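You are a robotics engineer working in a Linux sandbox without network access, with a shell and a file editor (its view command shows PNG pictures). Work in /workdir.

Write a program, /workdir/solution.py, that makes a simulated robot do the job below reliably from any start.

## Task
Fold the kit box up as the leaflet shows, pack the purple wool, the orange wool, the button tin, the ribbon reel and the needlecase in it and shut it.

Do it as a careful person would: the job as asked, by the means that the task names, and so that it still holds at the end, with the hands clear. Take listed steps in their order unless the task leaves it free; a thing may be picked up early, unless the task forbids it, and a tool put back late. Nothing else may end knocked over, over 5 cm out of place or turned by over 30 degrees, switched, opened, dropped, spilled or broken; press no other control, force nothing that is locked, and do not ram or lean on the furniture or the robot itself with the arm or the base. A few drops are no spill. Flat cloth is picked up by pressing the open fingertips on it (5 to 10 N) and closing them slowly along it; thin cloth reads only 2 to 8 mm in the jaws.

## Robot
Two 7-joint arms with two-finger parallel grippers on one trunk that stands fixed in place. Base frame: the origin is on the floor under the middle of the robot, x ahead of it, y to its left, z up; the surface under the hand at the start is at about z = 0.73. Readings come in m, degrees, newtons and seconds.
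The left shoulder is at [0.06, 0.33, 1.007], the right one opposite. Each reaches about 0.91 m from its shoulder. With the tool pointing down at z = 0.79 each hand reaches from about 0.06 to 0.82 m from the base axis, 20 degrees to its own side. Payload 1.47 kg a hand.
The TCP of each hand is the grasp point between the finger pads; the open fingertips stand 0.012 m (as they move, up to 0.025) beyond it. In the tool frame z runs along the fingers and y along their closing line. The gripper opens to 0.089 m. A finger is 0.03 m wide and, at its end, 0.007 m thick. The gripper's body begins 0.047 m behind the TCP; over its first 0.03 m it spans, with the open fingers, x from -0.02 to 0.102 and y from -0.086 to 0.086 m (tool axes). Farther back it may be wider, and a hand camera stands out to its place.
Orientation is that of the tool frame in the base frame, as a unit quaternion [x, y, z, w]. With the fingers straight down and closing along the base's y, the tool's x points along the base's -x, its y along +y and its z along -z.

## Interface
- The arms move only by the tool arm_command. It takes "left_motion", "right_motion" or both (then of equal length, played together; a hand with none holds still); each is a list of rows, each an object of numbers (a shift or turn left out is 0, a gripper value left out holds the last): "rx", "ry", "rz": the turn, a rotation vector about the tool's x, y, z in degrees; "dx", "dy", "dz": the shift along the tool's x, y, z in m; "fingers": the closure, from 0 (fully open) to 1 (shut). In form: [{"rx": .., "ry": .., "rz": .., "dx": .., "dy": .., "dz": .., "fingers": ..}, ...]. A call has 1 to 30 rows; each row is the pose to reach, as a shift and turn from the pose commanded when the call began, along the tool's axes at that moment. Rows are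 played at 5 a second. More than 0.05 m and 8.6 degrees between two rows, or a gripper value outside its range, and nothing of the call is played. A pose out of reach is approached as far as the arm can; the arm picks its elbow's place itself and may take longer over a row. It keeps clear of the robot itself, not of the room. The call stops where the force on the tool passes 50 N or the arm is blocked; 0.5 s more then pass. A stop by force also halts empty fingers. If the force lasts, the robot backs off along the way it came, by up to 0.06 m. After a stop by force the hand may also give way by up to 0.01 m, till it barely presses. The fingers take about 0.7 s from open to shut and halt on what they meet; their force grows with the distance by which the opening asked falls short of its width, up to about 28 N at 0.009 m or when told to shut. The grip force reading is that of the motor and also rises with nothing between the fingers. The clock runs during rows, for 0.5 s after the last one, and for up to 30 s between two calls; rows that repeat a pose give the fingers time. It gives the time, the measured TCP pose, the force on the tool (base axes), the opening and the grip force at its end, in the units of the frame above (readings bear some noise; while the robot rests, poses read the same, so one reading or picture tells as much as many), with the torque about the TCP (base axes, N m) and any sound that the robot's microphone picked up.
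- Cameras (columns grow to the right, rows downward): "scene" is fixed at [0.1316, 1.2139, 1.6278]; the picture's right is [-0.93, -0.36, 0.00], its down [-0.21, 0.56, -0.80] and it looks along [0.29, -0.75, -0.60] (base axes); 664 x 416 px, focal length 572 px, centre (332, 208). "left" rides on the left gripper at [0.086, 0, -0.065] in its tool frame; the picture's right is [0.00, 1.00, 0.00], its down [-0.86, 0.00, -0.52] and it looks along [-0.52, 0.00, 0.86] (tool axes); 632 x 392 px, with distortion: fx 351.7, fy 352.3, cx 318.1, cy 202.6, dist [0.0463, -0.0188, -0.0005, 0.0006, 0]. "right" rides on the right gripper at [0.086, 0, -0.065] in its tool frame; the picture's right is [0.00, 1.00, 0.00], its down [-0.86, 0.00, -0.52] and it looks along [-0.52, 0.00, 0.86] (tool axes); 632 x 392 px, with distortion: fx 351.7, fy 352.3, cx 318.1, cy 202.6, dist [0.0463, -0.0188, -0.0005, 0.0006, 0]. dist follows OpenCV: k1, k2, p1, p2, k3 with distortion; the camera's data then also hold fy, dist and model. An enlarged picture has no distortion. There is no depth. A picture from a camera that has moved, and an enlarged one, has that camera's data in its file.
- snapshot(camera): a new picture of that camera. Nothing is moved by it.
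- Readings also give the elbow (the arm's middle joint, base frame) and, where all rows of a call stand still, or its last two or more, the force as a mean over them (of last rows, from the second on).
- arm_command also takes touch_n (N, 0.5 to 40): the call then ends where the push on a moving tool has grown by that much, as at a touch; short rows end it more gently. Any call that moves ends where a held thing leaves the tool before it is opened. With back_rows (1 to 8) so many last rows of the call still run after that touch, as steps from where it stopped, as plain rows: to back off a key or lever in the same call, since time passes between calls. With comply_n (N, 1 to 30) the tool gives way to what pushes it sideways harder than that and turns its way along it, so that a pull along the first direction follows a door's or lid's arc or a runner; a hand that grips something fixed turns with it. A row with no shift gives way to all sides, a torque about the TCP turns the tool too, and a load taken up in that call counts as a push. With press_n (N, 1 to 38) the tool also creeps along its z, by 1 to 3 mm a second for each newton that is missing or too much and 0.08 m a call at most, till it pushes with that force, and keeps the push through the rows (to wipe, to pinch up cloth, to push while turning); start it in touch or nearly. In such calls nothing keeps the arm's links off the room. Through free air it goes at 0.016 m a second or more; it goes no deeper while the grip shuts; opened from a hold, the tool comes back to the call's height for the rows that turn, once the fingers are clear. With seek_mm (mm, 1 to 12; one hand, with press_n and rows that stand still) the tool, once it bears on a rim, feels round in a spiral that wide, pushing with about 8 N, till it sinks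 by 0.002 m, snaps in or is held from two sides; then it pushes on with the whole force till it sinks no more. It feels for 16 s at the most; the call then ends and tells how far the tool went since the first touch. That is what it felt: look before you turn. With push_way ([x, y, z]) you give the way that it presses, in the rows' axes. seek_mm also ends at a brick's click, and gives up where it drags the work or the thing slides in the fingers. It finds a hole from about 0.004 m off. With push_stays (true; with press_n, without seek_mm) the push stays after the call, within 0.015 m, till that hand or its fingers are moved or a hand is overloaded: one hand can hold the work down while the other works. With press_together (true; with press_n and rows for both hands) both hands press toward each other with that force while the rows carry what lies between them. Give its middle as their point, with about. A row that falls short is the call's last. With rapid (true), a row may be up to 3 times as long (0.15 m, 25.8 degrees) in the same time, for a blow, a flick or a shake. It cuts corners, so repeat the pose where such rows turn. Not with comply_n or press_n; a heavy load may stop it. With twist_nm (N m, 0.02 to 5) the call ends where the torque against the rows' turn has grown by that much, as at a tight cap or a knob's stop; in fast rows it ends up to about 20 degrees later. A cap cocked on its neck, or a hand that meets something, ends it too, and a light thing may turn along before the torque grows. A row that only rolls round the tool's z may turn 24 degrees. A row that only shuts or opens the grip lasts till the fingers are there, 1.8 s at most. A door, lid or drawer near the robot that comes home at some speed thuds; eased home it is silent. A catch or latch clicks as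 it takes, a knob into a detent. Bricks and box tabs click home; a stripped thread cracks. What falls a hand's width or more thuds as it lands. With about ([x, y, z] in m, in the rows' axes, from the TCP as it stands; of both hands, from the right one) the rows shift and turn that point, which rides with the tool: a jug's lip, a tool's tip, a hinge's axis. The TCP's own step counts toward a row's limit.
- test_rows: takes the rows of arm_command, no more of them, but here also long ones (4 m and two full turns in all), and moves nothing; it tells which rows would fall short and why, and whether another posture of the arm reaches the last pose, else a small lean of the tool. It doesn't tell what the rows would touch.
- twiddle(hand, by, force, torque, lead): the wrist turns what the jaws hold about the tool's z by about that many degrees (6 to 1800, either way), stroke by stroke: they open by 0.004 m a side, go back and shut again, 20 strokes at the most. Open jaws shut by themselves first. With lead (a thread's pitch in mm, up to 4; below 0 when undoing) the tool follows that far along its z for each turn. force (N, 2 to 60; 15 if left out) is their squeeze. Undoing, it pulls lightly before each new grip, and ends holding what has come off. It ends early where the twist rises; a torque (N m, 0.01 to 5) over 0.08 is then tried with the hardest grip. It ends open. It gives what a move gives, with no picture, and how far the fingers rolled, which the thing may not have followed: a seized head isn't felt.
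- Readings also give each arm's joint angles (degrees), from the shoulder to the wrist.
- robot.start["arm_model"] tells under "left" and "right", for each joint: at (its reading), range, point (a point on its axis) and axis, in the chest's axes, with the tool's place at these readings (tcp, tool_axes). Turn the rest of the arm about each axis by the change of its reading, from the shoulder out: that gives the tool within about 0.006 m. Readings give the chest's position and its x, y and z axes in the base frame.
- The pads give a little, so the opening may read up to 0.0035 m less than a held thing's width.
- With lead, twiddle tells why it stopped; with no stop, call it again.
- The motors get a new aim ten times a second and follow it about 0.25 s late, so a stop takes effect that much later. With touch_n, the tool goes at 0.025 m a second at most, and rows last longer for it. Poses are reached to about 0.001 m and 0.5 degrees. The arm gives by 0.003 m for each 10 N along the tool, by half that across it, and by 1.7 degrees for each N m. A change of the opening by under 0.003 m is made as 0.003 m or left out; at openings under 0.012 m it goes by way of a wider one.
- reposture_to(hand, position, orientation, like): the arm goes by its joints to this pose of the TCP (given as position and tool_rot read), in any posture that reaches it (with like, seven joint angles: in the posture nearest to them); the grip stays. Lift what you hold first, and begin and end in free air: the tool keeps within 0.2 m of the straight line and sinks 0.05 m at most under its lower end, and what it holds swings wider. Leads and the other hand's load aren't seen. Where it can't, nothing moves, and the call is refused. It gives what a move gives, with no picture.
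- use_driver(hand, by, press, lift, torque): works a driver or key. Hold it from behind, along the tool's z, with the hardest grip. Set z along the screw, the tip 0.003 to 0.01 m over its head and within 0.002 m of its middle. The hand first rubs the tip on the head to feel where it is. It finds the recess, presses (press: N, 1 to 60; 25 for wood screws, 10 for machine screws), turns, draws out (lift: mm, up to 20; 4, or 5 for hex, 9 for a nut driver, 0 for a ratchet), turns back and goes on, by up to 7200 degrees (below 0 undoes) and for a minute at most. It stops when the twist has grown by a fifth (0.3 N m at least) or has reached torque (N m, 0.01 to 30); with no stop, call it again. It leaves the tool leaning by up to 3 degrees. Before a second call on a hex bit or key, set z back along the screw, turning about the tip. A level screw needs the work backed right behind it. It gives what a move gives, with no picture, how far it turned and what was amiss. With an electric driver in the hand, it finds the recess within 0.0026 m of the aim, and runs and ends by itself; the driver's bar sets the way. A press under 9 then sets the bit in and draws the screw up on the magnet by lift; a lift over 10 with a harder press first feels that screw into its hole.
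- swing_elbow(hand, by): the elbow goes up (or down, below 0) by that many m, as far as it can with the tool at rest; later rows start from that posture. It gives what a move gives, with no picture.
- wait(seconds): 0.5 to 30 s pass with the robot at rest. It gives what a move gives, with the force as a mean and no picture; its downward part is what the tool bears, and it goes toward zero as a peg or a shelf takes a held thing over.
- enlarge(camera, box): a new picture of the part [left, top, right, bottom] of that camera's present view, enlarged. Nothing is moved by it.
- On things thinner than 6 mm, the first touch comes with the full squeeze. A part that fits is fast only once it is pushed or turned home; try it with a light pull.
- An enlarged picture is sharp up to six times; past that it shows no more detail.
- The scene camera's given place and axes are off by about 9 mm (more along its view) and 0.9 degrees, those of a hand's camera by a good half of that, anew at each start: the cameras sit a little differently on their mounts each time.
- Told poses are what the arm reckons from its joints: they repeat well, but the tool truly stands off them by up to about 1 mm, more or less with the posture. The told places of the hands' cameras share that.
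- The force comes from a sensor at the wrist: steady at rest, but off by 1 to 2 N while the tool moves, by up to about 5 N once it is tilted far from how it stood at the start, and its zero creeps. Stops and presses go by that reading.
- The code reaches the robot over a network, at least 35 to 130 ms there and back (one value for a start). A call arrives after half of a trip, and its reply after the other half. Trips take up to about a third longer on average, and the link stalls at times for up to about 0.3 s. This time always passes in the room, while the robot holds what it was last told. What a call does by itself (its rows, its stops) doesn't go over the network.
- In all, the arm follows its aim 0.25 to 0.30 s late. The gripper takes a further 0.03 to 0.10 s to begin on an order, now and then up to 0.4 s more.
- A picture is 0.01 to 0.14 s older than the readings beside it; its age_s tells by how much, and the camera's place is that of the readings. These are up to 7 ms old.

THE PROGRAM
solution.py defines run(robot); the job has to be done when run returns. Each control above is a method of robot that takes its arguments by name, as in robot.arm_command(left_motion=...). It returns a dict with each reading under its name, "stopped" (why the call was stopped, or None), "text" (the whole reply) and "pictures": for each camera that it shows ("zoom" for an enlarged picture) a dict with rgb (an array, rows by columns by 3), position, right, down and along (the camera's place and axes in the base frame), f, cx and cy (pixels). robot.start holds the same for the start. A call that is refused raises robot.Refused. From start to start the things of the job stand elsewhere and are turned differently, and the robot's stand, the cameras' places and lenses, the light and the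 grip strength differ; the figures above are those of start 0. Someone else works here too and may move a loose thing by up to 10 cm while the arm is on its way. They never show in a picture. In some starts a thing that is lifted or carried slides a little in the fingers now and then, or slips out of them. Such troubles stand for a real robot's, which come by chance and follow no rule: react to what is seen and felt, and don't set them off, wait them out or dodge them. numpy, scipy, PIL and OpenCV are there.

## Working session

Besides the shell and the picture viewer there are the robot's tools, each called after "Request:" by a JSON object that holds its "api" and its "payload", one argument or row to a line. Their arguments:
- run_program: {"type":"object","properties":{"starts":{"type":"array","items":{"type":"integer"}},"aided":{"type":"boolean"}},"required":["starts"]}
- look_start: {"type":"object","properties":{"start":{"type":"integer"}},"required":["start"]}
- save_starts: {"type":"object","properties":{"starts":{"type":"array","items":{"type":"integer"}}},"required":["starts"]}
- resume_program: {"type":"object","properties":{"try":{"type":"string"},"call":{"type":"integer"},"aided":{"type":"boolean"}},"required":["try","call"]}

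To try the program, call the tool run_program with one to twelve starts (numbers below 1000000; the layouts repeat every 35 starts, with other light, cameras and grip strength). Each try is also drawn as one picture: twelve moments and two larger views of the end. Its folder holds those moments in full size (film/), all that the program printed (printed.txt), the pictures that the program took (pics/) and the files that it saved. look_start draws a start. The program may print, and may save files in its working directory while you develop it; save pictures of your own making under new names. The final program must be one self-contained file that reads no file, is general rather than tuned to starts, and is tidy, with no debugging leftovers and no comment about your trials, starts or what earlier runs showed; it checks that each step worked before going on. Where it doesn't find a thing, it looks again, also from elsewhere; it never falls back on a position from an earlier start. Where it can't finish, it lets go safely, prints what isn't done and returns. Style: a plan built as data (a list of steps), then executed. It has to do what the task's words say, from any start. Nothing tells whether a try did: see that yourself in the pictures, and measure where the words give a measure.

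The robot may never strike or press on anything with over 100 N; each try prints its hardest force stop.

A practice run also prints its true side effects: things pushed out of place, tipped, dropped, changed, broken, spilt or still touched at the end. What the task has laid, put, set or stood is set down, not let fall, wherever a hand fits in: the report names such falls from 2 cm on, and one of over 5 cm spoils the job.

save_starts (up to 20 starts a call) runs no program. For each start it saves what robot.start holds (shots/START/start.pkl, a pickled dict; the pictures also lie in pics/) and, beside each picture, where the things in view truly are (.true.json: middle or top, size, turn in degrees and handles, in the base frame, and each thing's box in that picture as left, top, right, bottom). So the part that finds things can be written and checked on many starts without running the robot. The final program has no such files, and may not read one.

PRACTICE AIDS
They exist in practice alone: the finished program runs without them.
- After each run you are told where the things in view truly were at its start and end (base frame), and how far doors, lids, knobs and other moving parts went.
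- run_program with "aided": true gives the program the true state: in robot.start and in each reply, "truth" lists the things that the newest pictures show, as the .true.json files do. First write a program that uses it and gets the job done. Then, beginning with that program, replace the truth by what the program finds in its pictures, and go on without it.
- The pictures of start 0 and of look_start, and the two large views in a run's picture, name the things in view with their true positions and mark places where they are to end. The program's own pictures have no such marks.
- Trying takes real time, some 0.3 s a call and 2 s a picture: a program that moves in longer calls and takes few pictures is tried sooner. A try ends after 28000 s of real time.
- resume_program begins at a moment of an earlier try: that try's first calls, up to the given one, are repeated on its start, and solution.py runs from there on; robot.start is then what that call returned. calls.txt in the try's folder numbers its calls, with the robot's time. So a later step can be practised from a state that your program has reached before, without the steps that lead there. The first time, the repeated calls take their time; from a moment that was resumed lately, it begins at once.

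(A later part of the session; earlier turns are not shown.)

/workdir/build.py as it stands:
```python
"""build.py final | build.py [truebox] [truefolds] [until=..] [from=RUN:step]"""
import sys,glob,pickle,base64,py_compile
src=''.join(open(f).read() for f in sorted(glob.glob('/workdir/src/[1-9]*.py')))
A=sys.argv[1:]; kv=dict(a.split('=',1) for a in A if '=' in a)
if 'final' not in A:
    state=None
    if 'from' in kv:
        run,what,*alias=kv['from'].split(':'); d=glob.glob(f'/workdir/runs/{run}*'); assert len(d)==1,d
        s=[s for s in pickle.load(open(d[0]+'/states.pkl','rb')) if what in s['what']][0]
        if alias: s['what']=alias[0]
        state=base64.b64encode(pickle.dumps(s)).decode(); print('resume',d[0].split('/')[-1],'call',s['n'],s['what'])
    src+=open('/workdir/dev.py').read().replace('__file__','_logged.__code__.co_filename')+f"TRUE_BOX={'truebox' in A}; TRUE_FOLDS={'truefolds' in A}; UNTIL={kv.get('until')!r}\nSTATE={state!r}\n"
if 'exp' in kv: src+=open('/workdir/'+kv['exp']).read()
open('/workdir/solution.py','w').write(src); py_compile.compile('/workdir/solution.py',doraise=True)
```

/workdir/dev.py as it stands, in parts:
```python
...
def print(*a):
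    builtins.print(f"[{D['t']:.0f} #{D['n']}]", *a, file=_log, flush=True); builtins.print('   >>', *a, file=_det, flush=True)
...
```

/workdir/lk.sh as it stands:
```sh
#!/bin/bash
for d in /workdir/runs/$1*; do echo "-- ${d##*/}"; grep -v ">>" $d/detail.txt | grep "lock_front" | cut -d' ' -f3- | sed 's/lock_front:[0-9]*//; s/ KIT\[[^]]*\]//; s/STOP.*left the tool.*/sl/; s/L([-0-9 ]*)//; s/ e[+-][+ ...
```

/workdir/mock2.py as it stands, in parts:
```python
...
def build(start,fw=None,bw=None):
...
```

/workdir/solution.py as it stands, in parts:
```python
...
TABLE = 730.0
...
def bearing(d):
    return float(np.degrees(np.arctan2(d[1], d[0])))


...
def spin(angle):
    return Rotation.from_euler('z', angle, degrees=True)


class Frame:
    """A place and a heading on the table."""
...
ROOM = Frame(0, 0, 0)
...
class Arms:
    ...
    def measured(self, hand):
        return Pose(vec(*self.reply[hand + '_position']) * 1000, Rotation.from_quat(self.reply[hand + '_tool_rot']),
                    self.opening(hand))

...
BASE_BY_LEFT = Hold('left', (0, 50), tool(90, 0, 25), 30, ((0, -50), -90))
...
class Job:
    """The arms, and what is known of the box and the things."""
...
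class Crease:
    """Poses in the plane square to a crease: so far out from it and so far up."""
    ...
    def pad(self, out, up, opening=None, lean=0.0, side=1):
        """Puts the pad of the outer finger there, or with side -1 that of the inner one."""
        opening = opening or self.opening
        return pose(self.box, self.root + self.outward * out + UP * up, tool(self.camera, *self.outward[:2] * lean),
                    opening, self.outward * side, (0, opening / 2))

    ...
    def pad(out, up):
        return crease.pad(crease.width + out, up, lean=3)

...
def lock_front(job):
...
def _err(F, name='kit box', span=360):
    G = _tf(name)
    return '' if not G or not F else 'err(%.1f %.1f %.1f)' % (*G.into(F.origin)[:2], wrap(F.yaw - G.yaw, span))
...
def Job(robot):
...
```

```bash
cd /workdir; ./lk.sh 090 | cut -c1-2600; for r in 5721 6107 6493 7652; do grep -n "lock\|fit\|box" runs/090_start$r/log.txt | tail -12; done
```

```text
-- 090_start5721
roll_inner_wall:1081< R(2 -2 -0) w45.2 t15 i14 f90|roll_inner_wall:1083< R(-0 -5 4) w46.0 t24 i19|roll_inner_wall:1083< R(-2 -6 8) w46.4 t32 i24|roll_inner_wall:1083< R(-1 -4 9) w46.4 t48|roll_inner_wall:1085< R(-0 -3 6) w22.0 t71|roll_inner_wall:1085< R(-0 -2 6) w27.7 t83|roll_inner_wall:1085< R(-1 -3 7) w28.1 t93|roll_inner_wall:1085< R(-0 -2 10) w25.8 t98 i35|roll_inner_wall:1085< R(0 -1 8) w20.5 i58|roll_inner_wall:1086< R(0 -0 3) w31.2 i55|seat_tabs:1097< R(2 -1 1) w26.2 i63 t96|seat_tabs:1097< R(1 -2 1) w22.0 i80 t84|seat_tabs:1097< R(0 -3 -3) w9.1 i109 t71|seat_tabs:1097< R(3 -0 -6) w9.1|seat_tabs:1097< R(0 -1 1) w12.9 i101 t78|seat_tabs:1098< w0.0|seat_tabs:1099< w0.0|seat_tabs:1102< w30.0|rise:506< w30.0|
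-- 090_start6107
roll_inner_wall:1081< R(0 -2 2) w45.1 t24 i13 f90|roll_inner_wall:1083< R(-1 -4 6) w45.6 t34 i17|roll_inner_wall:1083< R(-2 -5 9) w46.4 t42 i20|roll_inner_wall:1083< R(-2 -4 10) w46.7 t55|roll_inner_wall:1085< R(-2 -5 8) w23.2 t75|roll_inner_wall:1085< R(-2 -5 8) w28.5 t84|roll_inner_wall:1085< R(-3 -6 12) w29.6 t92 i24|roll_inner_wall:1085< R(-0 -3 8) w27.2 t98 i36|roll_inner_wall:1085< R(-2 -6 13) w20.3 i56|roll_inner_wall:1086< R(-1 -3 7) w32.0 i54|seat_tabs:1097< R(1 -3 4) w26.9 i62|seat_tabs:1097< R(1 -2 4) w25.6 i66 t94|seat_tabs:1097< R(4 1 -2) w21.1 i82 t83|seat_tabs:1097< R(4 4 -5) w17.6 i94 t76|seat_tabs:1097< R(1 -2 2) w17.3|seat_tabs:1098< w0.0 i52 t56 f52|seat_tabs:1099< w0.0 i55 t61|seat_tabs:1102< R(1 -1 3) w30.4| R(0 -1 3) w30.7 STOP row 3 (right hand): the force on the tool changed by as much as |rise:506< w30.1 i52 t56|roll_inner_wall:1081< w45.1|roll_inner_wall:1083< R(0 -1 1) w45.1 f55|roll_inner_wall:1083< R(-0 -1 1) w44.8 t60 i54|roll_inner_wall:1083< R(1 -1 3) w45.1 t63 i57|roll_inner_wall:1085< R(-0 -8 0) w40.8 t40 i81 f64|roll_inner_wall:1085< R(-3 -11 7) w40.3 t38 f71|roll_inner_wall:1085< R(-6 -12 15) w40.0 t34 i84 f75|roll_inner_wall:1085< R(-7 -8 23) w48.0 i90 t26 f78|roll_inner_wall:1085< R(-4 0 25) w55.2 i84 t33|roll_inner_wall:1086< R(-0 -2 11) w67.5 i72 f75 t45|seat_tabs:1097< R(1 -1 7) w66.9 i68 t49|seat_tabs:1097< R(1 -0 7) w64.0 i65 t52|seat_tabs:1097< R(-0 -1 5) w56.0 f74|seat_tabs:1097< R(1 -0 3) w53.1|seat_tabs:1097< R(-1 -3 8) w54.4|seat_tabs:1098< w28.0 i52 t54 f52|seat_tabs:1099< R(-0 0 1) w28.0 t57|seat_tabs:1102< w30.1 t58| R(-0 -1 1) w30.1 i57 t64 STOP row 3 (right hand): the force on the tool changed by as much as |rise:506< w30.1 i52 t55|roll_inner_wall:1081< R(-0 -1 1) w46.1|roll_inner_wall:1083< R(-1 -1 1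) w46.1 f54|roll_inner_wall:1083< R(-1 -1 1) w46.1 t59 i54|roll_inner_wall:1083< R(-1 -0 2) w46.1 t63 i57|roll_inner_wall:1085< R(-2 -10 1) w40.3 t36 i85 f63|roll_inner_wall:1085< R(-2 -8 3) w39.7 f73|roll_inner_wall:1085< R(-6 -11 11) w39.7 t34 f77|roll_inner_wall:1085< R(-9 -11 21) w40.3 i94 t25 f81|roll_inner_wall:1085< R(-8 -4 26) w44.0 i97 t21 f84|roll_inner_wall:1086< R(-2 6 19) w62.4 i91 t29 f88|seat_tabs:1097< R(-1 9 18) w62.1|seat_tabs:1097< R(0 12 15) w61.1|seat_tabs:1097< R(1 14 15) w57.3|seat_tabs:1097< R(-2 10 21) w37.6 t32 f91 sl|seat_tabs:1097< R(-9 -2 34) w37.1|seat_tabs:1097< R(-9 -1 34) w37.1|seat_tabs:1097< R(-10 -4 39) w36.8 t36|seat_tabs:1098< w0.0 i58 t53 f53 sl|seat_tabs:1098< w0.0|seat_tabs:1098< w0.0|seat_tabs:1099< w0.0 i61 t56|seat_tabs:1102< R(0 -1 2) w30.1| R(0 -1 2) w30.1 f54 
-- 090_start6493
roll_inner_wall:1081< R(0 -2 0) w45.2 t19 i14 f90|roll_inner_wall:1083< R(-2 -4 5) w45.6 t28 i18|roll_inner_wall:1083< R(-3 -5 8) w46.0 t35 i22|roll_inner_wall:1083< R(-3 -4 9) w46.4 t50|roll_inner_wall:1085< R(-3 -4 8) w22.8 t70|roll_inner_wall:1085< R(-1 -3 9) w28.8 t82 i24|roll_inner_wall:1085< R(-0 -2 5) w28.8 t96 i22|roll_inner_wall:1085< R(-2 -5 12) w25.6 t98 i34|roll_inner_wall:1085< R(-2 -3 11) w20.0 i58|roll_inner_wall:1086< R(0 -1 3) w31.2 i55|seat_tabs:1097< R(1 -3 2) w26.4 i63 t96|seat_tabs:1097< R(-1 -5 2) w19.2 i90 t78|seat_tabs:1097< R(0 -5 -1) w9.2 i109 t71|seat_tabs:1097< R(4 1 -7) w9.2|seat_tabs:1097< R(-1 -2 -0) w12.8 i102 t77|seat_tabs:1098< w0.0|seat_tabs:1099< w0.0|seat_tabs:1102< w30.0|rise:506< w30.0|
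-- 090_start7652
roll_inner_wall:1081< R(0 -2 1) w45.3 t20 i13 f90|roll_inner_wall:1083< R(-1 -4 5) w45.6 t29 i17|roll_inner_wall:1083< R(-3 -4 9) w46.5 t38 i21|roll_inner_wall:1083< R(-2 -3 10) w46.5 t52|roll_inner_wall:1085< R(-2 -4 8) w22.3 t73|roll_inner_wall:1085< R(-1 -4 8) w28.5 t82 i23|roll_inner_wall:1085< R(-0 -2 7) w28.5 t91 i25|roll_inner_wall:1085< R(-2 -4 12) w24.5 t98 i38|roll_inner_wall:1085< R(0 -3 10) w20.1 i58|roll_inner_wall:1086< R(0 -1 3) w31.9 i54|seat_tabs:1097< R(2 -2 1) w26.4 i63 t96|seat_tabs:1097< R(0 -5 2) w18.9 i91 t77|seat_tabs:1097< R(0 -6 -1) w9.3 i109 t71|seat_tabs:1097< R(4 -0 -6) w9.3|seat_tabs:1097< R(-1 -2 1) w13.3 i102 t77|seat_tabs:1098< w0.0|seat_tabs:1099< w0.0|seat_tabs:1102< w30.1|rise:506< w30.1|
4:[25 #16]   fit 569 188 29.9 err(-0.6 1.5 -0.1) 3690/3880
7:[39 #25]   fit 569 188 29.9 err(-0.3 1.7 -0.1) 1445/1520
8:[69 #39]   fit 485 168 -2.5 err(-0.7 0.8 0.5) 1480/1550
10:[100 #62]   fit 485 168 -2.7 err(-1.1 0.9 0.3) 5580/6395
12:[112 #69]   box 486 167 -2.7 True err(-1.1 0.3 0.3) 775/845 err(-1.1 0.3 0.3) 775/845
13:[138 #80]   box 485 167 -2.4 True err(-1.2 -0.6 -0.4) 700/910 err(-1.2 -0.6 -0.4) 700/910
16:[167 #93]   box 487 167 -2.8 True err(-1.3 -0.0 0.2) 620/990 err(-1.3 -0.0 0.2) 620/990
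19:[182 #102]   box 482 167 -3.2 True err(-1.8 2.6 -0.2) 1275/1575 err(-1.8 2.7 -0.2) 1275/1575
20:[205 #111]   box 482 167 -3.2 True err(-1.8 2.4 -0.2) 1240/1570 err(-1.8 2.4 -0.2) 1240/1570
23:[228 #120]   box 482 166 -3.2 True err(-1.7 2.4 -0.2) 1235/1540 err(-1.7 2.4 -0.2) 1235/1540
26:[258 #137]   box 483 168 -3.0 True err(-2.0 1.7 -0.0) 1155/1420 err(-2.0 1.7 -0.0) 1155/1420
28:[258 #137] == roll the front wall over and lock it (cpu 13)
30:[341 #190]   box 489 171 -1.3 True err(-0.2 2.3 -0.3) 1040/1425 err(-0.2 2.3 -0.3) 1045/1445
32:[341 #190] == roll the front wall over and lock it (cpu 15)
33:[382 #213] roll the front wall over and lock it: the tabs have not clicked home
34:[402 #227]   box 485 170 -1.6 True err(0.7 1.3 0.4) 1305/1905 err(0.5 1.4 0.3) 565/1175
35:[444 #250] roll the front wall over and lock it: the tabs have not clicked home
36:[464 #264]   box 482 171 -1.3 True err(0.5 1.4 -0.3) 580/1310 err(0.5 1.4 -0.3) 580/1320
37:[508 #291] roll the front wall over and lock it: the tabs have not clicked home
38:[527 #305]   box 478 172 -1.3 True err(0.6 1.6 -0.3) 1140/1395 err(0.6 1.6 -0.3) 1140/1400
39:[569 #328] roll the front wall over and lock it: the tabs have not clicked home
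40:[588 #342]   box 475 173 -0.9 True err(-0.3 1.6 0.1) 1225/1480 err(-0.3 1.4 0.1) 1215/1495
41:[629 #365] roll the front wall over and lock it: the tabs have not clicked home
42:[638 #371] Not done: roll the front wall over and lock it; turn in the right back ear; turn in the left back ear; raise the back wall; lay the lid back; fold the right wing; fold the left wing; fold the flap; stand the lid up again; pack the purple wool; pack the orange wool; pack the button tin; pack the ribbon reel; pack the needlecase; see that all is packed; shut the lid; take the hands clear
4:[24 #16]   fit 557 285 56.9 err(0.4 0.5 -0.1) 3905/4080
9:[85 #55]   fit 557 284 56.9 err(0.2 0.6 -0.1) 1340/1370
10:[122 #71]   fit 484 169 -2.4 err(0.2 2.3 -0.4) 1455/1525
12:[152 #94]   fit 484 167 -2.4 err(0.1 0.3 -0.4) 5450/6120
14:[164 #101]   box 486 168 -2.3 True err(0.7 0.3 -0.3) 770/845 err(0.7 0.3 -0.3) 770/845
15:[189 #112]   box 484 169 -2.0 True err(0.3 0.0 0.0) 725/915 err(0.3 0.0 0.0) 725/915
18:[220 #127]   box 486 169 -2.3 True err(-0.2 0.8 -0.3) 685/1000 err(-0.2 0.8 -0.3) 685/1000
21:[235 #136]   box 482 165 -2.6 True err(0.5 -1.0 0.4) 860/1195 err(0.5 -1.0 0.4) 860/1195
22:[257 #145]   box 483 168 -2.6 True err(0.7 1.9 0.4) 910/1620 err(0.7 1.9 0.4) 910/1620
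25:[281 #154]   box 483 165 -2.6 True err(0.6 -0.7 0.4) 925/1285 err(0.6 -0.7 0.4) 925/1285
28:[305 #167]   box 483 167 -2.4 True err(-0.0 0.2 -0.4) 1065/1485 err(-0.0 0.2 -0.4) 1065/1485
30:[305 #167] == roll the front wall over and lock it (cpu 14)
8:[62 #40]   fit 609 132 -2.2 err(-1.5 0.7 -0.2) 1450/1525
9:[97 #55]   fit 495 168 -1.1 err(-1.4 1.1 -0.1) 1460/1530
10:[128 #70]   fit 482 169 -3.4 err(-1.7 2.0 0.6) 1465/1545
12:[160 #93]   fit 483 168 -3.5 err(-1.2 0.6 0.5) 5170/5680
14:[172 #100]   box 483 168 -3.5 True err(-1.0 0.3 0.5) 760/830 err(-1.0 0.3 0.5) 760/830
15:[199 #111]   box 482 169 -3.2 True err(-1.1 0.5 -0.2) 685/960 err(-1.1 0.5 -0.2) 685/960
18:[229 #124]   box 484 168 -3.4 True err(-1.5 0.1 -0.4) 630/1000 err(-1.5 0.1 -0.4) 630/1000
21:[243 #132]   box 480 166 -3.8 True err(-0.7 0.9 0.2) 825/1180 err(-0.7 0.9 0.2) 830/1170
22:[267 #141]   box 480 166 -3.8 True err(-0.8 1.0 0.2) 840/1170 err(-0.8 1.0 0.2) 840/1170
25:[290 #150]   box 480 166 -3.8 True err(-0.8 0.9 0.2) 875/1135 err(-0.8 0.9 0.2) 875/1135
28:[316 #163]   box 481 168 -3.5 True err(-0.2 1.2 -0.5) 1005/1400 err(-0.2 1.1 -0.5) 1005/1405
30:[316 #163] == roll the front wall over and lock it (cpu 14)
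```

```bash
cd /workdir; sed -i 's/grep "lock_front"/grep "lock_front\\|seat_tabs\\|roll_inner"/; s/s\/lock_front:\[0-9\]\*\/\/;/s\/\\(lock_front\\|seat_tabs\\|roll_inner_wall\\):[0-9]*<*\/\/g;/' lk.sh; cat lk.sh; ./lk.sh 090_start5721; ./lk.sh 090_start6493;  ./lk.sh 090_start7652; for r in 5721 6107 6493 7652; do grep -A30 "roll_inner" runs/090_start$r/detail.txt | grep -m3 "seat_tabs" ; done; cat xs.sh xl.sh x.py
```

```text
#!/bin/bash
for d in /workdir/runs/$1*; do echo "-- ${d##*/}"; grep -v ">>" $d/detail.txt | grep "lock_front\|seat_tabs\|roll_inner" | cut -d' ' -f3- | sed 's/\(lock_front\|seat_tabs\|roll_inner_wall\):[0-9]*<*//g; s/ KIT\[[^]]*\]//; s/STOP.*left the tool.*/sl/; s/L([-0-9 ]*)//; s/ e[+-][+-]=[-0-9]*//g; s/ s[+-]=[0-9]*//g; s/press:[0-9]*</P/; s/inn=/i/; s/top=/t/; s/fro=/f/; s/The microphone//' | grep -v "travel\|look" | tr '\n' '|' | sed 's/  */ /g' ; echo; done
-- 090_start5721
 R(2 -2 -0) w45.2 t15 i14 f90| R(-0 -5 4) w46.0 t24 i19| R(-2 -6 8) w46.4 t32 i24| R(-1 -4 9) w46.4 t48| R(-0 -3 6) w22.0 t71| R(-0 -2 6) w27.7 t83| R(-1 -3 7) w28.1 t93| R(-0 -2 10) w25.8 t98 i35| R(0 -1 8) w20.5 i58| R(0 -0 3) w31.2 i55| R(2 -1 1) w26.2 i63 t96| R(1 -2 1) w22.0 i80 t84| R(0 -3 -3) w9.1 i109 t71| R(3 -0 -6) w9.1| R(0 -1 1) w12.9 i101 t78| w0.0| w0.0|P R(-6 -4 19) w0.0 t90 i89 heard: click, click| w30.0|rise:506< w30.0|
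-- 090_start6493
 R(0 -2 0) w45.2 t19 i14 f90| R(-2 -4 5) w45.6 t28 i18| R(-3 -5 8) w46.0 t35 i22| R(-3 -4 9) w46.4 t50| R(-3 -4 8) w22.8 t70| R(-1 -3 9) w28.8 t82 i24| R(-0 -2 5) w28.8 t96 i22| R(-2 -5 12) w25.6 t98 i34| R(-2 -3 11) w20.0 i58| R(0 -1 3) w31.2 i55| R(1 -3 2) w26.4 i63 t96| R(-1 -5 2) w19.2 i90 t78| R(0 -5 -1) w9.2 i109 t71| R(4 1 -7) w9.2| R(-1 -2 -0) w12.8 i102 t77| w0.0| w0.0|P R(-7 -6 19) w0.0 t91 i88 heard: click, click| w30.0|rise:506< w30.0|
-- 090_start7652
 R(0 -2 1) w45.3 t20 i13 f90| R(-1 -4 5) w45.6 t29 i17| R(-3 -4 9) w46.5 t38 i21| R(-2 -3 10) w46.5 t52| R(-2 -4 8) w22.3 t73| R(-1 -4 8) w28.5 t82 i23| R(-0 -2 7) w28.5 t91 i25| R(-2 -4 12) w24.5 t98 i38| R(0 -3 10) w20.1 i58| R(0 -1 3) w31.9 i54| R(2 -2 1) w26.4 i63 t96| R(0 -5 2) w18.9 i91 t77| R(0 -6 -1) w9.3 i109 t71| R(4 -0 -6) w9.3| R(-1 -2 1) w13.3 i102 t77| w0.0| w0.0|P R(-7 -4 19) w0.0 t91 i88 heard: click, click| w30.1|rise:506< w30.1|
#150 282.3 seat_tabs:1097<lock_front:1108 L(-1 1 30) R(2 -1 1) w26.2 inn=63 top=96
#151 283.9 seat_tabs:1097<lock_front:1108 L(-1 1 30) R(1 -2 1) w22.0 inn=80 top=84
#152 285.5 seat_tabs:1097<lock_front:1108 L(-1 1 30) R(0 -3 -3) w9.1 inn=109 top=71
#203 366.0 seat_tabs:1097<lock_front:1108 L(-0 2 29) R(1 -3 4) w26.9 inn=62
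#204 367.4 seat_tabs:1097<lock_front:1108 L(-0 2 29) R(1 -2 4) w25.6 inn=66 top=94
#205 369.0 seat_tabs:1097<lock_front:1108 L(-1 2 30) R(4 1 -2) w21.1 inn=82 top=83
#180 329.2 seat_tabs:1097<lock_front:1108 L(0 2 30) R(1 -3 2) w26.4 inn=63 top=96
#181 330.6 seat_tabs:1097<lock_front:1108 L(0 2 30) R(-1 -5 2) w19.2 inn=90 top=78
#182 332.2 seat_tabs:1097<lock_front:1108 L(-0 2 30) R(0 -5 -1) w9.2 inn=109 top=71 KIT[483 168 1 y-3 t0]
#176 341.8 seat_tabs:1097<lock_front:1108 L(-0 2 31) R(2 -2 1) w26.4 inn=63 top=96
#177 343.3 seat_tabs:1097<lock_front:1108 L(-0 2 30) R(0 -5 2) w18.9 inn=91 top=77
#178 344.9 seat_tabs:1097<lock_front:1108 L(-0 2 31) R(0 -6 -1) w9.3 inn=109 top=71
#!/bin/bash
# xs.sh OFF VAR
sed -i "s/^OFF=.*/OFF=$1/; s/^VAR=.*/VAR=$2/" x.py; python3 build.py "until=back ear" "from=${3:-080_start32}:roll" exp=x.py >/dev/null
#!/bin/bash
d=$(ls -d /workdir/runs/* | tail -1); grep -h "^OFF=\|^VAR=" $d/solution.py | tr '\n' ' '; /workdir/lk.sh ${d##*/} | tail -1 | tr '|' '\n' | tail -${1:-12} | tr '\n' '|'; echo

OFF=0
VAR=0
def roll_inner_wall(job):
    for h in HANDS: job.arms.sync(h)
    job.arms.go('right', astride_front(job, -72, 65, 30), dwell=2)
_seat = seat_tabs
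def seat_tabs(job, *squeeze):
    if len(squeeze) == 3: _seat(job, *squeeze)
```

```bash
cd /workdir; cat src/1_model.py; sed -n 1,175p src/4_job.py
```

```text
"""Folds the kit box, packs the five things into it and shuts it.

Lengths are in mm and angles in degrees.  The box frame has its origin on the table under the
middle of the box's base; u runs along the front wall, v from the front wall to the lid, z up.
"""
import re
from collections import namedtuple
from contextlib import suppress

import cv2
import numpy as np
from scipy.optimize import least_squares
from scipy.spatial.transform import Rotation

TABLE = 730.0
CARD = 3.0
HANDS = ('left', 'right')
SHOULDER = {'left': np.array([60.0, 330.0, 1007.0]), 'right': np.array([60.0, -330.0, 1007.0])}
UP = np.array([0.0, 0.0, 1.0])


class Trouble(Exception):
    """A step did not work out."""


def vec(*values):
    return np.array(values, float)


def sin(angle):
    return np.sin(np.radians(angle))


def cos(angle):
    return np.cos(np.radians(angle))


def bearing(d):
    return float(np.degrees(np.arctan2(d[1], d[0])))


def wrap(angle, span=360.0):
    return (angle + span / 2) % span - span / 2


def spin(angle):
    return Rotation.from_euler('z', angle, degrees=True)


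class Frame:
    """A place and a heading on the table."""

    def __init__(self, x, y, yaw):
        self.origin, self.yaw, self.rot = vec(x, y, TABLE), float(yaw), spin(yaw)

    def out(self, local):
        return self.origin + self.rot.apply(np.array(local, float))

    def into(self, world):
        return self.rot.inv().apply(world - self.origin)

    def near(self, other, reach, turn):
        return np.linalg.norm(self.origin - other.origin) < reach and abs(wrap(self.yaw - other.yaw)) < turn


# ---------------------------------------------------------------- the box and the things

def both_sides(half):
    return half + [(-u, v) for u, v in half[::-1]]


# name: (parent, point on the crease, way out from the crease, outline on the flat blank)
PANELS = {
    'base': (None, (0, 0), (0, 0), both_sides([(96.5, -76.5), (96.5, 76.5)])),
    'front': ('base', (0, -76.5), (0, -1), both_sides([(98, -76.5), (98, -125.7)])),
    'top': ('front', (0, -125.7), (0, -1), both_sides([(93.3, -125.7), (93.3, -132.4)])),
    'inner': ('top', (0, -132.4), (0, -1), both_sides(
        [(93.3, -132.4), (91, -179.4), (70.5, -179.4), (69.5, -182.6), (36.5, -182.6)])),
    'back': ('base', (0, 76.5), (0, 1), both_sides([(98, 76.5), (98, 125.6)])),
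    'lid': ('back', (0, 125.6), (0, 1), both_sides([(92, 125.6), (92, 268.7)])),
    'flap': ('lid', (0, 268.7), (0, 1), both_sides([(86.5, 268.7), (75.5, 307.5)])),
}
SIDE = [(96.5, -73.3), (145, -73.3), (145, 73.3), (96.5, 73.3)]
WING = [(92, 130.5), (100, 132.4), (107, 137.4), (116, 147.4), (124, 159.4), (132.7, 175.4), (132.7, 244.8),
        (92, 260.8)]
EAR = {1: [(99.5, 73.3), (143.3, 73.3), (143.3, 108.7), (133, 129.2), (99.5, 129.2)],
       -1: [(99.5, -73.3), (143.3, -73.3), (143.3, -112), (133, -133.2), (99.5, -133.2)]}
for _side in (1, -1):
    PANELS['side', _side] = ('base', (96.5 * _side, 0), (_side, 0), np.multiply(SIDE, (_side, 1)))
    PANELS['wing', _side] = ('lid', (92 * _side, 222), (_side, 0), np.multiply(WING, (_side, 1)))
    for _end in (1, -1):
        PANELS['ear', _side, _end] = (('side', _side), (120 * _side, 73.3 * _end), (0, _end),
                                      np.multiply(EAR[_end], (_side, 1)))


def layout(frame, folds):
    """For each panel the matrix that takes its points on the flat blank to the room, creases standing at folds."""
    places = {'base': np.column_stack([frame.rot.as_matrix(), frame.origin])}
    for name, (parent, crease, (a, b), _) in PANELS.items():
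        if parent:
            angle, pivot = folds.get(name, 0.0), vec(*crease, CARD / 2)
            cross = np.array([[0, 0, -a], [0, 0, -b], [a, b, 0]], float)
            turn = np.eye(3) + sin(angle) * cross + (1 - cos(angle)) * cross @ cross
            places[name] = places[parent] @ np.block([[turn, (pivot - turn @ pivot)[:, None]], [vec(0, 0, 0, 1)]])
    return places


def put(place, points):
    return points @ place[:, :3].T + place[:, 3]


def face(name, height):
    corners = np.array(PANELS[name][3], float)
    return np.column_stack([corners, np.full(len(corners), height)])


def solid(name):
    return np.vstack([face(name, 0), face(name, CARD)])


# name: (length, width, height, height of what is seen from above, hue, least strength of colour, area seen)
THINGS = {
    'purple wool': (62, 42, 18, 11, 52, 0.45, 1650),
    'orange wool': (62, 42, 18, 11, -57, 0.7, 1650),
    'button tin': (47, 47, 18, 18, None, None, None),
    'ribbon reel': (50, 50, 17, 17, 180, 0.16, 1500),
    'needlecase': (80, 22, 16, 9, 0, 0.35, 1800),
}


def footprint(name, place):
    """Points that fill a thing's outline on the table."""
    length, width = THINGS[name][:2]
    a, b = np.meshgrid(np.linspace(-1, 1, 13), np.linspace(-1, 1, 9))
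    if length == width:
        a, b = a * np.sqrt(1 - b * b / 2), b * np.sqrt(1 - a * a / 2)
    return place.out(np.column_stack([a.ravel() * length / 2, b.ravel() * width / 2, 0 * a.ravel()]))


# ---------------------------------------------------------------- keeping track

WORK = Frame(480, 168, -4)
PARKED = {'left': pose(ROOM, (380, 420, 260), tool(0), WIDEST), 'right': pose(ROOM, (420, -200, 260), tool(0), WIDEST)}

# The hand that steadies the box: where it presses and how hard (None: it grips), and how the other one looks on.
Hold = namedtuple('Hold', 'hand spot rot force watch')
BASE_BY_RIGHT = Hold('right', (0, -50), tool(-90, 0, -25), 35, ((0, 30), 90))
BASE_BY_LEFT = Hold('left', (0, 50), tool(90, 0, 25), 30, ((0, -50), -90))
FRONT_WALL = Hold('right', (0, -73), tool(0), None, ((0, 90), 90))
LID = Hold('right', (0, 160), tool(-90, 0, -30), 35, ((0, 200), 90))
TRAY = Hold('right', (-35, -15), tool(-90, 0, -30), 25, ((0, 110), 90))
FROM_THE_FRONT = ((0, 10), -90)


class Job:
    """The arms, and what is known of the box and the things."""

    def __init__(self, robot):
        self.arms, self.box, self.hold, self.carried = Arms(robot), None, None, None
        self.folds, self.things = {}, {}


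def other(hand):
    return 'left' if hand == 'right' else 'right'


def free_hand(job):
    """The hand that can look at the box, with the spot to look at and its camera's bearing."""
    return (other(job.hold.hand), *job.hold.watch) if job.hold else ('right', *FROM_THE_FRONT)


def clearance(job):
    """A height at which a hand passes over the box."""
    return 130 if job.folds.get('back', 0) < 10 else 230


def recognise(job, shot):
    """Takes the box's place from a picture, seeking it also round about.  Gives whether it was seen."""
    guesses = (job.box, search(shot, job.box, job.folds, 140, range(-45, 46, 3)))
    box, folds, agreeing, visible = max((fit([shot], guess, job.folds, dict.fromkeys(job.folds, 4.0))
                                         for guess in guesses), key=lambda result: result[2])
    if agreeing < max(250, 0.3 * visible):
        return False
    job.box, job.folds = box, folds
    return True


def look_at_box(job):
    """Measures the box's place, from one side after another till a picture agrees.  Gives that picture."""
    hand, spot, camera = free_hand(job)
    for swing, distance in ((0, 330), (-50 if camera > 0 else 50, 380), (0, 450)):
        job.arms.travel(hand, view(job.box, spot, tool(camera + swing), distance), clearance(job))
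        shot = job.arms.look(hand)
        if recognise(job, shot):
            return shot
    raise Trouble('the box is not to be seen')


def require(job, crease, least, most=180):
    """Checks in a new picture that a crease has stayed bent by an angle within these bounds."""
    shot = look_at_box(job)
    angle = likeliest_fold(shot, job.box, job.folds, crease)
    if not least <= angle <= most:
        job.folds[crease] = angle
        raise Trouble(f'the crease stands at {angle:.0f} degrees')


def pin(job, hand, contact, force):
    """Sets the shut fingertips down on the box and leaves them pressing."""
    job.arms.travel(hand, raised(contact, 7))
    job.arms.go(hand, raised(contact, -2), step=2, dwell=1)
    job.arms.press(hand, DOWN, force, 9, push_stays=True, comply_n=1)
    job.arms.sync(hand)
    if job.arms.force(hand)[2] < force / 2:
        raise Trouble('the box is not held down')


def unpin(job, hand):
    job.arms.sync(hand)
    job.arms.press(hand, DOWN, 1, 6, comply_n=1)
    job.arms.sync(hand)


def take_hold(job, hold):
    """Steadies the box in the given way, or leaves it free."""
    arms = job.arms
    if job.hold is hold:
        return
    if job.hold:
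        hand, force, job.hold = job.hold.hand, job.hold.force, None
        if force:
            unpin(job, hand)
        else:
            arms.fingers(hand, 30)
        arms.rise(hand, 130)
    if hold:
        spot, camera = hold.watch
        arms.travel(other(hold.hand), view(job.box, spot, tool(camera), 330), clearance(job))
        if hold.force:
            pin(job, hold.hand, pose(job.box, (*hold.spot, CARD), hold.rot, 0, DOWN, (15, 6)), hold.force)
        else:
            arms.travel(hold.hand, pose(job.box, (*hold.spot, 22), hold.rot, 30))
            arms.go(hold.hand, pose(job.box, (*hold.spot, 22), hold.rot), dwell=2)
        job.hold, expected = hold, job.box
        if not hold.force and not 7 < arms.opening(hold.hand) < 13:
            raise Trouble('the front wall is not in the grip')
        look_at_box(job)
        if not job.box.near(expected, 15, 6):
            raise Trouble('the box has moved')


# ---------------------------------------------------------------- the things

TABLE_VIEWS = [view(ROOM, spot, reaching(camera, 25), distance) for spot, camera, distance in (
    ((630, -80), 80, 500), ((560, -120), 0, 520), ((520, 120), 45, 480), ((400, -100), 45, 480))]
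SLOTS = {'purple wool': (-46, -26), 'orange wool': (9, -26), 'button tin': (21, 38), 'ribbon reel': (-42, 37),
         'needlecase': (56, -18.5)}
Grasp = namedtuple('Grasp', 'camera lean width')


def survey(job, names):
    """Finds the named things, from one view after another.  Gives the pictures."""
    shots, missing = [], set(names)
    for target in TABLE_VIEWS:
        job.arms.travel('right', target, clearance(job))
        shots.append(job.arms.look('right'))
        for name in list(missing):
            place = find_thing(shots[-1], name, (620, -30), 400)
            if place:
                job.things[name] = place
                missing.remove(name)
        if not missing:
            return shots
    raise Trouble(f'not found: {", ".join(missing)}')


def grip_pose(place, grasp):
    """The fingers round a thing, their lowest corner just over the table.  The grasp goes by the thing's heading."""
    beyond = 0.22 * grasp.lean
    return pose(place, (beyond * cos(grasp.camera), beyond * sin(grasp.camera), 4 + 15 * sin(grasp.lean)),
                reaching(grasp.camera, grasp.lean), grasp.width)


def off_wall(job, points):
    """How far outside the tray's walls the points lie."""
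    u, v, _ = job.box.into(points).T
    return np.maximum(abs(u) - 97, abs(v) - 76)


def crowded(job, name, grasp):
    """Whether an open finger would come down on another thing or on a wall of the box."""
    spread = min(grasp.width + 28, WIDEST) / 2 + 5
    fingers = job.things[name].out(spin(grasp.camera).apply(
        [(x, y, 0) for x in (-15, 0, 15) for y in (-spread, spread)]))
    neighbours = np.vstack([footprint(each, place) for each, place in job.things.items() if each != name])
    return np.linalg.norm(fingers[:, None] - neighbours, axis=2).min() < 9 or (abs(off_wall(job, fingers)) < 12).any()


def choose_grasp(job, name):
    """The plainest grasp that is in reach and has room: upright and across the thing, if that can be."""
    place, (length, width) = job.things[name], THINGS[name][:2]
    outward = bearing(place.origin - SHOULDER['right']) - place.yaw
    if length == width:
        ways = [(abs(askew) / 10, outward + askew, width) for askew in range(-75, 91, 15)]
    else:
        ways = [(abs(askew), askew, width) for askew in range(-30, 31, 10)] + [(length - 25, 90, length)]
    options = []
    for cost, camera, span in ways:
        for lean in (0, 15, 25, 35, 45, 55):
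            usual = outward if lean else -10 - place.yaw
            grasp = Grasp(usual + wrap(camera - usual, 180), lean, span)
            strain = max(0.0, stretch('right', raised(grip_pose(place, grasp), 30)) - EASY_STRETCH + 8)
```

```bash
cd /workdir; grep -v ">>" runs/090_start6107/detail.txt | sed -n 186,216p | cut -c1-110; for r in 5721 6107 6493 7652; do echo $r; python3 - <<E
L=[l.split() for l in open('runs/089_start$r/calls.txt')]
k=''.join({'snapshot':'S','reposture_to':'R'}.get(l[3],'a') for l in L)
import re
for m in list(re.finditer('SRa{18,}',k))[:2]: print(m.start()+1, len(m.group()), [round(float(L[i][1])-float(L[i-1][1]),1) for i in range(m.start()+1,m.end())])
E
done; ./lk.sh 080 | cut -c1-700 | sed 's/.*w3[12]\.[0-9] i5[0-9]|//' | cut -c1-200
```

```text
#186 335.8 rise:506<raise_front:1064 L(-0 1 30) w30.4
#187 337.0 rise:506<swing:512 L(-1 1 30) w30.4
#188 339.4 swing:515<travel:523 L(-0 1 30)
#189 340.6 travel:525<look_at_box:580 L(-1 1 30) w88.8
#190 340.6 look:442<look_at_box:581
#191 345.2 swing:515<travel:523 L(-0 1 30) R(0 -0 2)
#192 346.8 travel:525<roll_inner_wall:1080 L(-1 1 30) R(1 -0 1) w45.1
#193 349.2 roll_inner_wall:1081<lock_front:1107 L(-1 1 29) R(0 -2 2) w45.1 top=24 inn=13 fro=90 e+-=90 e--=90
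#194 350.8 roll_inner_wall:1083<lock_front:1107 L(-1 1 29) R(-1 -4 6) w45.6 top=34 inn=17
#195 352.2 roll_inner_wall:1083<lock_front:1107 L(-0 1 29) R(-2 -5 9) w46.4 top=42 inn=20
#196 353.6 roll_inner_wall:1083<lock_front:1107 L(-0 2 29) R(-2 -4 10) w46.7 top=55 e+-=92
#197 355.4 roll_inner_wall:1085<lock_front:1107 L(-0 1 29) R(-2 -5 8) w23.2 top=75
#198 356.6 roll_inner_wall:1085<lock_front:1107 L(-0 1 29) R(-2 -5 8) w28.5 top=84 e--=92
#199 357.8 roll_inner_wall:1085<lock_front:1107 L(0 2 29) R(-3 -6 12) w29.6 top=92 inn=24 s+=90
#200 359.9 roll_inner_wall:1085<lock_front:1107 L(-0 1 29) R(-0 -3 8) w27.2 top=98 inn=36 s-=90
#201 361.7 roll_inner_wall:1085<lock_front:1107 L(-0 2 29) R(-2 -6 13) w20.3 inn=56 e+-=90 e--=90
#202 364.1 roll_inner_wall:1086<lock_front:1107 L(-0 2 29) R(-1 -3 7) w32.0 inn=54
#203 366.0 seat_tabs:1097<lock_front:1108 L(-0 2 29) R(1 -3 4) w26.9 inn=62
#204 367.4 seat_tabs:1097<lock_front:1108 L(-0 2 29) R(1 -2 4) w25.6 inn=66 top=94
#205 369.0 seat_tabs:1097<lock_front:1108 L(-1 2 30) R(4 1 -2) w21.1 inn=82 top=83
#206 370.6 seat_tabs:1097<lock_front:1108 L(-1 1 31) R(4 4 -5) w17.6 inn=94 top=76
#207 372.2 seat_tabs:1097<lock_front:1108 L(-1 1 30) R(1 -2 2) w17.3
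#208 374.0 seat_tabs:1098<lock_front:1108 L(-1 1 30) w0.0 inn=52 top=56 fro=52 e+-=88 e--=88
#209 375.0 seat_tabs:1099<lock_front:1108 L(-2 1 30) w0.0 inn=55 top=61
#210 378.0 press:501<seat_tabs:1100 L(-0 1 29) R(-7 -6 18) w0.0 inn=61 e+-=103 e--=103
#211 379.8 seat_tabs:1102<lock_front:1108 L(-1 1 30) R(1 -1 3) w30.4 e+-=96 e--=96
#212 381.0 lock_front:1109 L(-1 1 30) R(0 -1 3) w30.7 STOP row 3 (right hand): the force on the tool changed b
#213 382.2 rise:506<lock_front:1111 L(-1 1 29) w30.1 inn=52 top=56 e+-=88 e--=88
#214 383.6 fingers:496<let_go:1311 L(-1 1 30) w40.8
#215 384.8 rise:506<let_go:1312 L(-1 1 30) w40.8
#216 386.6 press:501<unpin:608 L(1 0 5) w0.0 KIT[484 169 1 y-2 t0]
5721
137 31 [4.2, 1.8, 2.4, 1.6, 1.4, 1.4, 1.9, 1.2, 1.3, 1.2, 1.7, 2.4, 1.4, 1.6, 2.2, 1.6, 1.6, 1.8, 1.2, 3.0, 1.6, 1.0, 1.2, 1.4, 1.2, 1.9, 1.4, 1.4, 1.4, 1.0]
174 31 [3.9, 1.6, 2.5, 1.7, 1.4, 1.4, 1.8, 1.2, 1.2, 1.8, 1.7, 2.9, 1.4, 1.4, 1.6, 1.7, 1.7, 1.8, 1.0, 3.1, 1.6, 1.0, 1.2, 1.4, 2.0, 1.8, 1.4, 1.4, 1.2, 1.2]
6107
194 31 [4.2, 1.6, 2.4, 1.6, 1.4, 1.4, 1.8, 1.2, 1.2, 1.7, 1.2, 2.4, 1.9, 1.4, 2.1, 1.6, 1.6, 1.8, 1.0, 3.0, 1.8, 1.0, 1.2, 1.4, 1.2, 1.8, 1.5, 1.4, 1.2, 1.0]
231 31 [4.0, 1.8, 2.4, 1.6, 1.4, 1.4, 1.8, 1.2, 1.2, 1.7, 1.7, 2.9, 1.4, 1.5, 1.6, 1.6, 1.6, 1.8, 1.0, 3.0, 1.8, 1.1, 1.2, 1.5, 1.2, 1.8, 1.3, 1.4, 1.2, 1.0]
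6493
169 31 [4.0, 1.7, 2.4, 1.6, 1.3, 1.4, 1.8, 1.1, 1.2, 1.2, 1.1, 2.4, 1.3, 2.3, 1.5, 1.6, 1.6, 1.7, 1.0, 3.0, 1.7, 1.0, 1.2, 1.6, 1.1, 1.8, 1.4, 1.3, 1.4, 0.9]
206 31 [3.8, 1.6, 2.4, 1.5, 1.4, 1.4, 1.7, 1.2, 1.2, 1.1, 1.7, 2.4, 1.3, 1.4, 1.6, 1.5, 1.6, 1.8, 0.9, 3.0, 1.3, 1.1, 1.1, 1.4, 1.3, 1.8, 1.3, 1.4, 1.2, 1.0]
7652
167 32 [4.2, 2.4, 2.5, 1.6, 1.5, 1.5, 1.8, 1.8, 1.3, 1.2, 1.6, 0.9, 2.5, 1.4, 1.5, 1.6, 1.7, 1.7, 1.8, 1.1, 3.0, 1.9, 1.0, 1.4, 1.5, 2.0, 1.8, 1.5, 1.6, 1.3, 1.0]
205 31 [4.2, 2.4, 3.2, 1.7, 1.4, 1.5, 1.9, 1.2, 1.4, 1.2, 1.8, 2.5, 1.5, 1.4, 1.7, 2.2, 1.6, 1.9, 1.0, 3.1, 2.5, 1.4, 1.2, 1.4, 1.3, 1.9, 1.4, 1.5, 1.2, 1.1]
-- 080_start10
 R(-1 -3 2) w26.4 i63 f89| R(-1 -4 1) w21.2 i83 t82| R(1 -2 -3) w16.8 i97 t74| R(3 -0 -6) w9.2 i110 t70| R(-2 -4 2) w13.7 i101 t78| w0.0| w0.0|P R(-8 -5 18) w0.0 t92 i88 f91 heard: click, click|rise:5
-- 080_start21
 R(1 -1 0) w26.5 i62| R(1 -0 -1) w23.8 i75 f89 t88| R(2 -0 -5) w14.0 i104 t70| R(3 -0 -7) w9.4 i109| w12.1 i101 t78| w0.0| w0.0|P R(-8 -4 19) w0.0 t91 i88 f91 heard: click, click|rise:515< w0.0|
-- 080_start22
 R(1 -4 3) w26.4 i62 t97| R(0 -5 4) w21.2 i84 t82| R(0 -6 2) w9.2 i109 t71| R(4 0 -5) w9.2| R(0 -2 2) w13.2 i102 t77| w0.0| w0.0|P R(-6 -5 18) w0.0 t90 i89 heard: click, click|rise:515< w0.0|
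-- 080_start25
 R(2 -2 1) w45.9 t29 i16 f86| R(0 -1 4) w46.5 t32 f90| R(-1 -2 7) w46.8 t40 i21| R(0 -0 8) w47.1 t50 i25| R(-4 -6 7) w18.9 t82| R(-3 -6 10) w26.4 t84 i22| R(-2 -6 10) w28.8 t91 i26| R(-1 -5 12) w26.1 
-- 080_start26
 R(0 -5 5) w26.0 i62| R(1 -5 5) w22.0 i77 f89 t87| R(3 -2 -0) w18.8 i89 t79| R(4 -1 -5) w9.2 i109 t71| R(-0 -3 1) w13.2 i101 t78| w0.0| w0.0|P R(-6 -4 18) w0.0 t92 i87 f91 heard: click, click|rise:515
-- 080_start27
 R(-1 -1 2) w45.2 t34 i14 f81| R(-1 -1 6) w45.5 t39 i16 f85| R(-2 1 9) w45.9 t46 i19| R(-2 1 10) w46.5 t57 i20| R(-1 -0 5) w23.8 t80| R(-3 -1 9) w28.1 t84 i22 f91| R(-1 -0 9) w28.4 t97| R(-3 -1 14) w2
-- 080_start32
 R(-1 -2 1) w45.2 t24 i16 f86| R(-1 -2 5) w46.1 t28 i18 f90| R(-3 -3 8) w46.4 t36 i22| R(-3 -2 10) w46.7 t47 i26| R(-3 -3 8) w22.8 t71| R(1 -0 5) w27.5 t84| R(-0 -1 6) w27.5 t93| R(-1 -2 9) w25.7 t98 
-- 080_start33
 R(-1 -1 0) w44.7 t18 f90| R(-3 -4 5) w45.6 t26 i19| R(-4 -4 9) w45.9 t34 i23| R(-4 -4 9) w45.9 t50| R(-2 -3 7) w22.8 t70| R(-2 -4 10) w29.1 t75 i27| R(-4 -6 14) w30.0 t84 i30| R(-4 -7 17) w26.7 t99 i
```

```bash
cd /workdir; cat build.py; grep -h "finger_force\|grip" runs/090_start6107/detail.txt | head -3
```

```text
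"""build.py final | build.py [truebox] [truefolds] [until=..] [from=RUN:step]"""
import sys,glob,pickle,base64,py_compile
src=''.join(open(f).read() for f in sorted(glob.glob('/workdir/src/[1-9]*.py')))
A=sys.argv[1:]; kv=dict(a.split('=',1) for a in A if '=' in a)
if 'final' not in A:
    state=None
    if 'from' in kv:
        run,what,*alias=kv['from'].split(':'); d=glob.glob(f'/workdir/runs/{run}*'); assert len(d)==1,d
        s=[s for s in pickle.load(open(d[0]+'/states.pkl','rb')) if what in s['what']][0]
        if alias: s['what']=alias[0]
        state=base64.b64encode(pickle.dumps(s)).decode(); print('resume',d[0].split('/')[-1],'call',s['n'],s['what'])
    src+=open('/workdir/dev.py').read().replace('__file__','_logged.__code__.co_filename')+f"TRUE_BOX={'truebox' in A}; TRUE_FOLDS={'truefolds' in A}; UNTIL={kv.get('until')!r}\nSTATE={state!r}\n"
if 'exp' in kv: src+=open('/workdir/'+kv['exp']).read()
open('/workdir/solution.py','w').write(src); py_compile.compile('/workdir/solution.py',doraise=True)
```

```bash
cd /workdir; cat > x.py <<'E'

OFF=0
VAR=0
def _run(robot):
    job = Job(robot); arms = job.arms; job.hold = BASE_BY_LEFT
    P0 = Crease(ROOM, 'front', 102, 0, 45).pad(85, 56, None, 45, -1); m = arms.measured('right')
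    yaw = bearing((m.rot * P0.rot.inv()).apply([1, 0, 0])); o = m.position - spin(yaw).apply(P0.position - (0, 0, TABLE))
    job.box = Frame(*(o + spin(yaw).apply((0, OFF, 0)))[:2], yaw)
    job.folds = {('side', 1): 90, ('side', -1): 90, ('ear', 1, -1): 86, ('ear', -1, -1): 86, ('ear', 1, 1): -37, ('ear', -1, 1): -37, 'front': 36, 'top': 16, 'inner': 12}
    print('box', _err(job.box))
    try: lock_front(job)
    except Trouble as t: print(t)
E
cat > xs.sh <<'E'
#!/bin/bash
sed -i "s/^OFF=.*/OFF=$1/; s/^VAR=.*/VAR=$2/" x.py; python3 build.py exp=x.py >/dev/null
E
cat > xl.sh <<'E'
#!/bin/bash
for d in $(ls -d /workdir/runs/* | tail -${2:-1}); do echo -n "${d##*/} "; grep -h "^OFF=\|^VAR=" $d/solution.py | tr '\n' ' '; grep -h "err(\|Error" $d/log.txt | head -1 | sed 's/.*err/err/' | tr '\n' ' '; /workdir/lk.sh ${d##*/} | tail -1 | tr '|' '\n' | tail -n +${1:-10} | tr '\n' '|'; echo; done
E
./xs.sh 0 0
```

```text
(no output)
```

Request:
{"api": "resume_program", "payload": {
  "try": "089_start5721",
  "call": 139,
  "aided": true
}}

```text
start 5721: the program ran to its end; ended at 297 s after 22 calls; force stops 0; side effects: kit box is still touched; picture: runs/091_start5721/film.png
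truly, at the start (base frame, m): kit box middle [0.57, 0.187, 0.731], turned 30.0 degrees; purple wool middle [0.53, -0.093, 0.739], turned 173.0 degrees; kit box inside top [0.569, 0.189, 0.733], turned 30.0 degrees; orange wool middle [0.803, -0.264, 0.739], turned 130.0 degrees; button tin middle [0.715, -0.093, 0.739], turned -111.0 degrees; ribbon reel middle [0.611, -0.195, 0.738], turned -128.0 degrees; needlecase middle [0.869, -0.177, 0.738], turned 90.0 degrees; kit box left side middle [0.465, 0.127, 0.731], turned to 0.0 degrees (shut 90.0, open 0.0); kit box left front ear middle [0.516, 0.038, 0.731], turned to -0.0 degrees (shut 90.0, open 0.0); kit box left back ear middle [0.415, 0.214, 0.731], turned to 0.0 degrees (shut 90.0, open 0.0); kit box front wall middle [0.621, 0.1, 0.731], turned to -0.0 degrees (shut 90.0, open 0.0); kit box back wall middle [0.52, 0.275, 0.731], turned to -0.0 degrees (shut 90.0, open 0.0); kit box wall top middle [0.635, 0.075, 0.731], turned to -0.0 degrees (shut 90.0, open 0.0); kit box left lid wing middle [0.374, 0.306, 0.731], turned to 0.0 degrees (shut 90.0, open 0.0); kit box inner wall middle [0.648, 0.052, 0.731], turned to -0.0 degrees (shut 90.0, open 0.0); kit box lid middle [0.472, 0.358, 0.731], turned to 0.0 degrees (shut 90.0, open 0.0)
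truly, at the end (base frame, m): kit box middle [0.483, 0.168, 0.731], turned -3.0 degrees; purple wool middle [0.53, -0.093, 0.739], turned 173.0 degrees; kit box inside top [0.483, 0.169, 0.733], turned -3.0 degrees; orange wool middle [0.803, -0.264, 0.739], turned 130.0 degrees; button tin middle [0.715, -0.093, 0.739], turned -111.0 degrees; ribbon reel middle [0.611, -0.195, 0.738], turned -128.0 degrees; needlecase middle [0.869, -0.177, 0.738], turned 90.0 degrees; kit box back wall middle [0.489, 0.269, 0.732], turned to 0.3 degrees (shut 90.0, open 0.0); kit box wall top middle [0.479, 0.094, 0.78], turned to 91.9 degrees (shut 90.0, open 0.0); kit box front wall middle [0.479, 0.091, 0.756], turned to 89.4 degrees (shut 90.0, open 0.0); kit box inner wall middle [0.48, 0.098, 0.756], turned to 87.3 degrees (shut 90.0, open 0.0); kit box right side middle [0.58, 0.163, 0.756], turned to 90.0 degrees (shut 90.0, open 0.0); kit box left side middle [0.387, 0.173, 0.756], turned to 90.0 degrees (shut 90.0, open 0.0); kit box left front ear middle [0.412, 0.098, 0.756], turned to 89.6 degrees (shut 90.0, open 0.0); kit box right front ear middle [0.547, 0.091, 0.756], turned to 89.6 degrees (shut 90.0, open 0.0); kit box right back ear middle [0.602, 0.256, 0.756], turned to -40.6 degrees (shut 90.0, open 0.0)
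truly, parts that move: kit box left side turns from 90 (shut) to 0 (open) degrees: 0 at the start, 0 to 160.7 on the way, 90 at the end; kit box left front ear turns from 90 (shut) to 0 (open) degrees: -0 at the start, -77.5 to 154.2 on the way, 89.6 at the end; kit box left back ear turns from 90 (shut) to 0 (open) degrees: 0 at the start, -77.5 to 0.1 on the way, -40.2 at the end; kit box front wall turns from 90 (shut) to 0 (open) degrees: -0 at the start, -0 to 90.6 on the way, 89.4 at the end; kit box back wall turns from 90 (shut) to 0 (open) degrees: -0 at the start, -0 to 0.5 on the way, 0.3 at the end; kit box wall top turns from 90 (shut) to 0 (open) degrees: -0 at the start, -0 to 98.4 on the way, 91.9 at the end; kit box left lid wing turns from 90 (shut) to 0 (open) degrees: 0 at the start, 0 to 0 on the way, 0 at the end; kit box inner wall turns from 90 (shut) to 0 (open) degrees: -0 at the start, -0 to 109.2 on the way, 87.3 at the end
```

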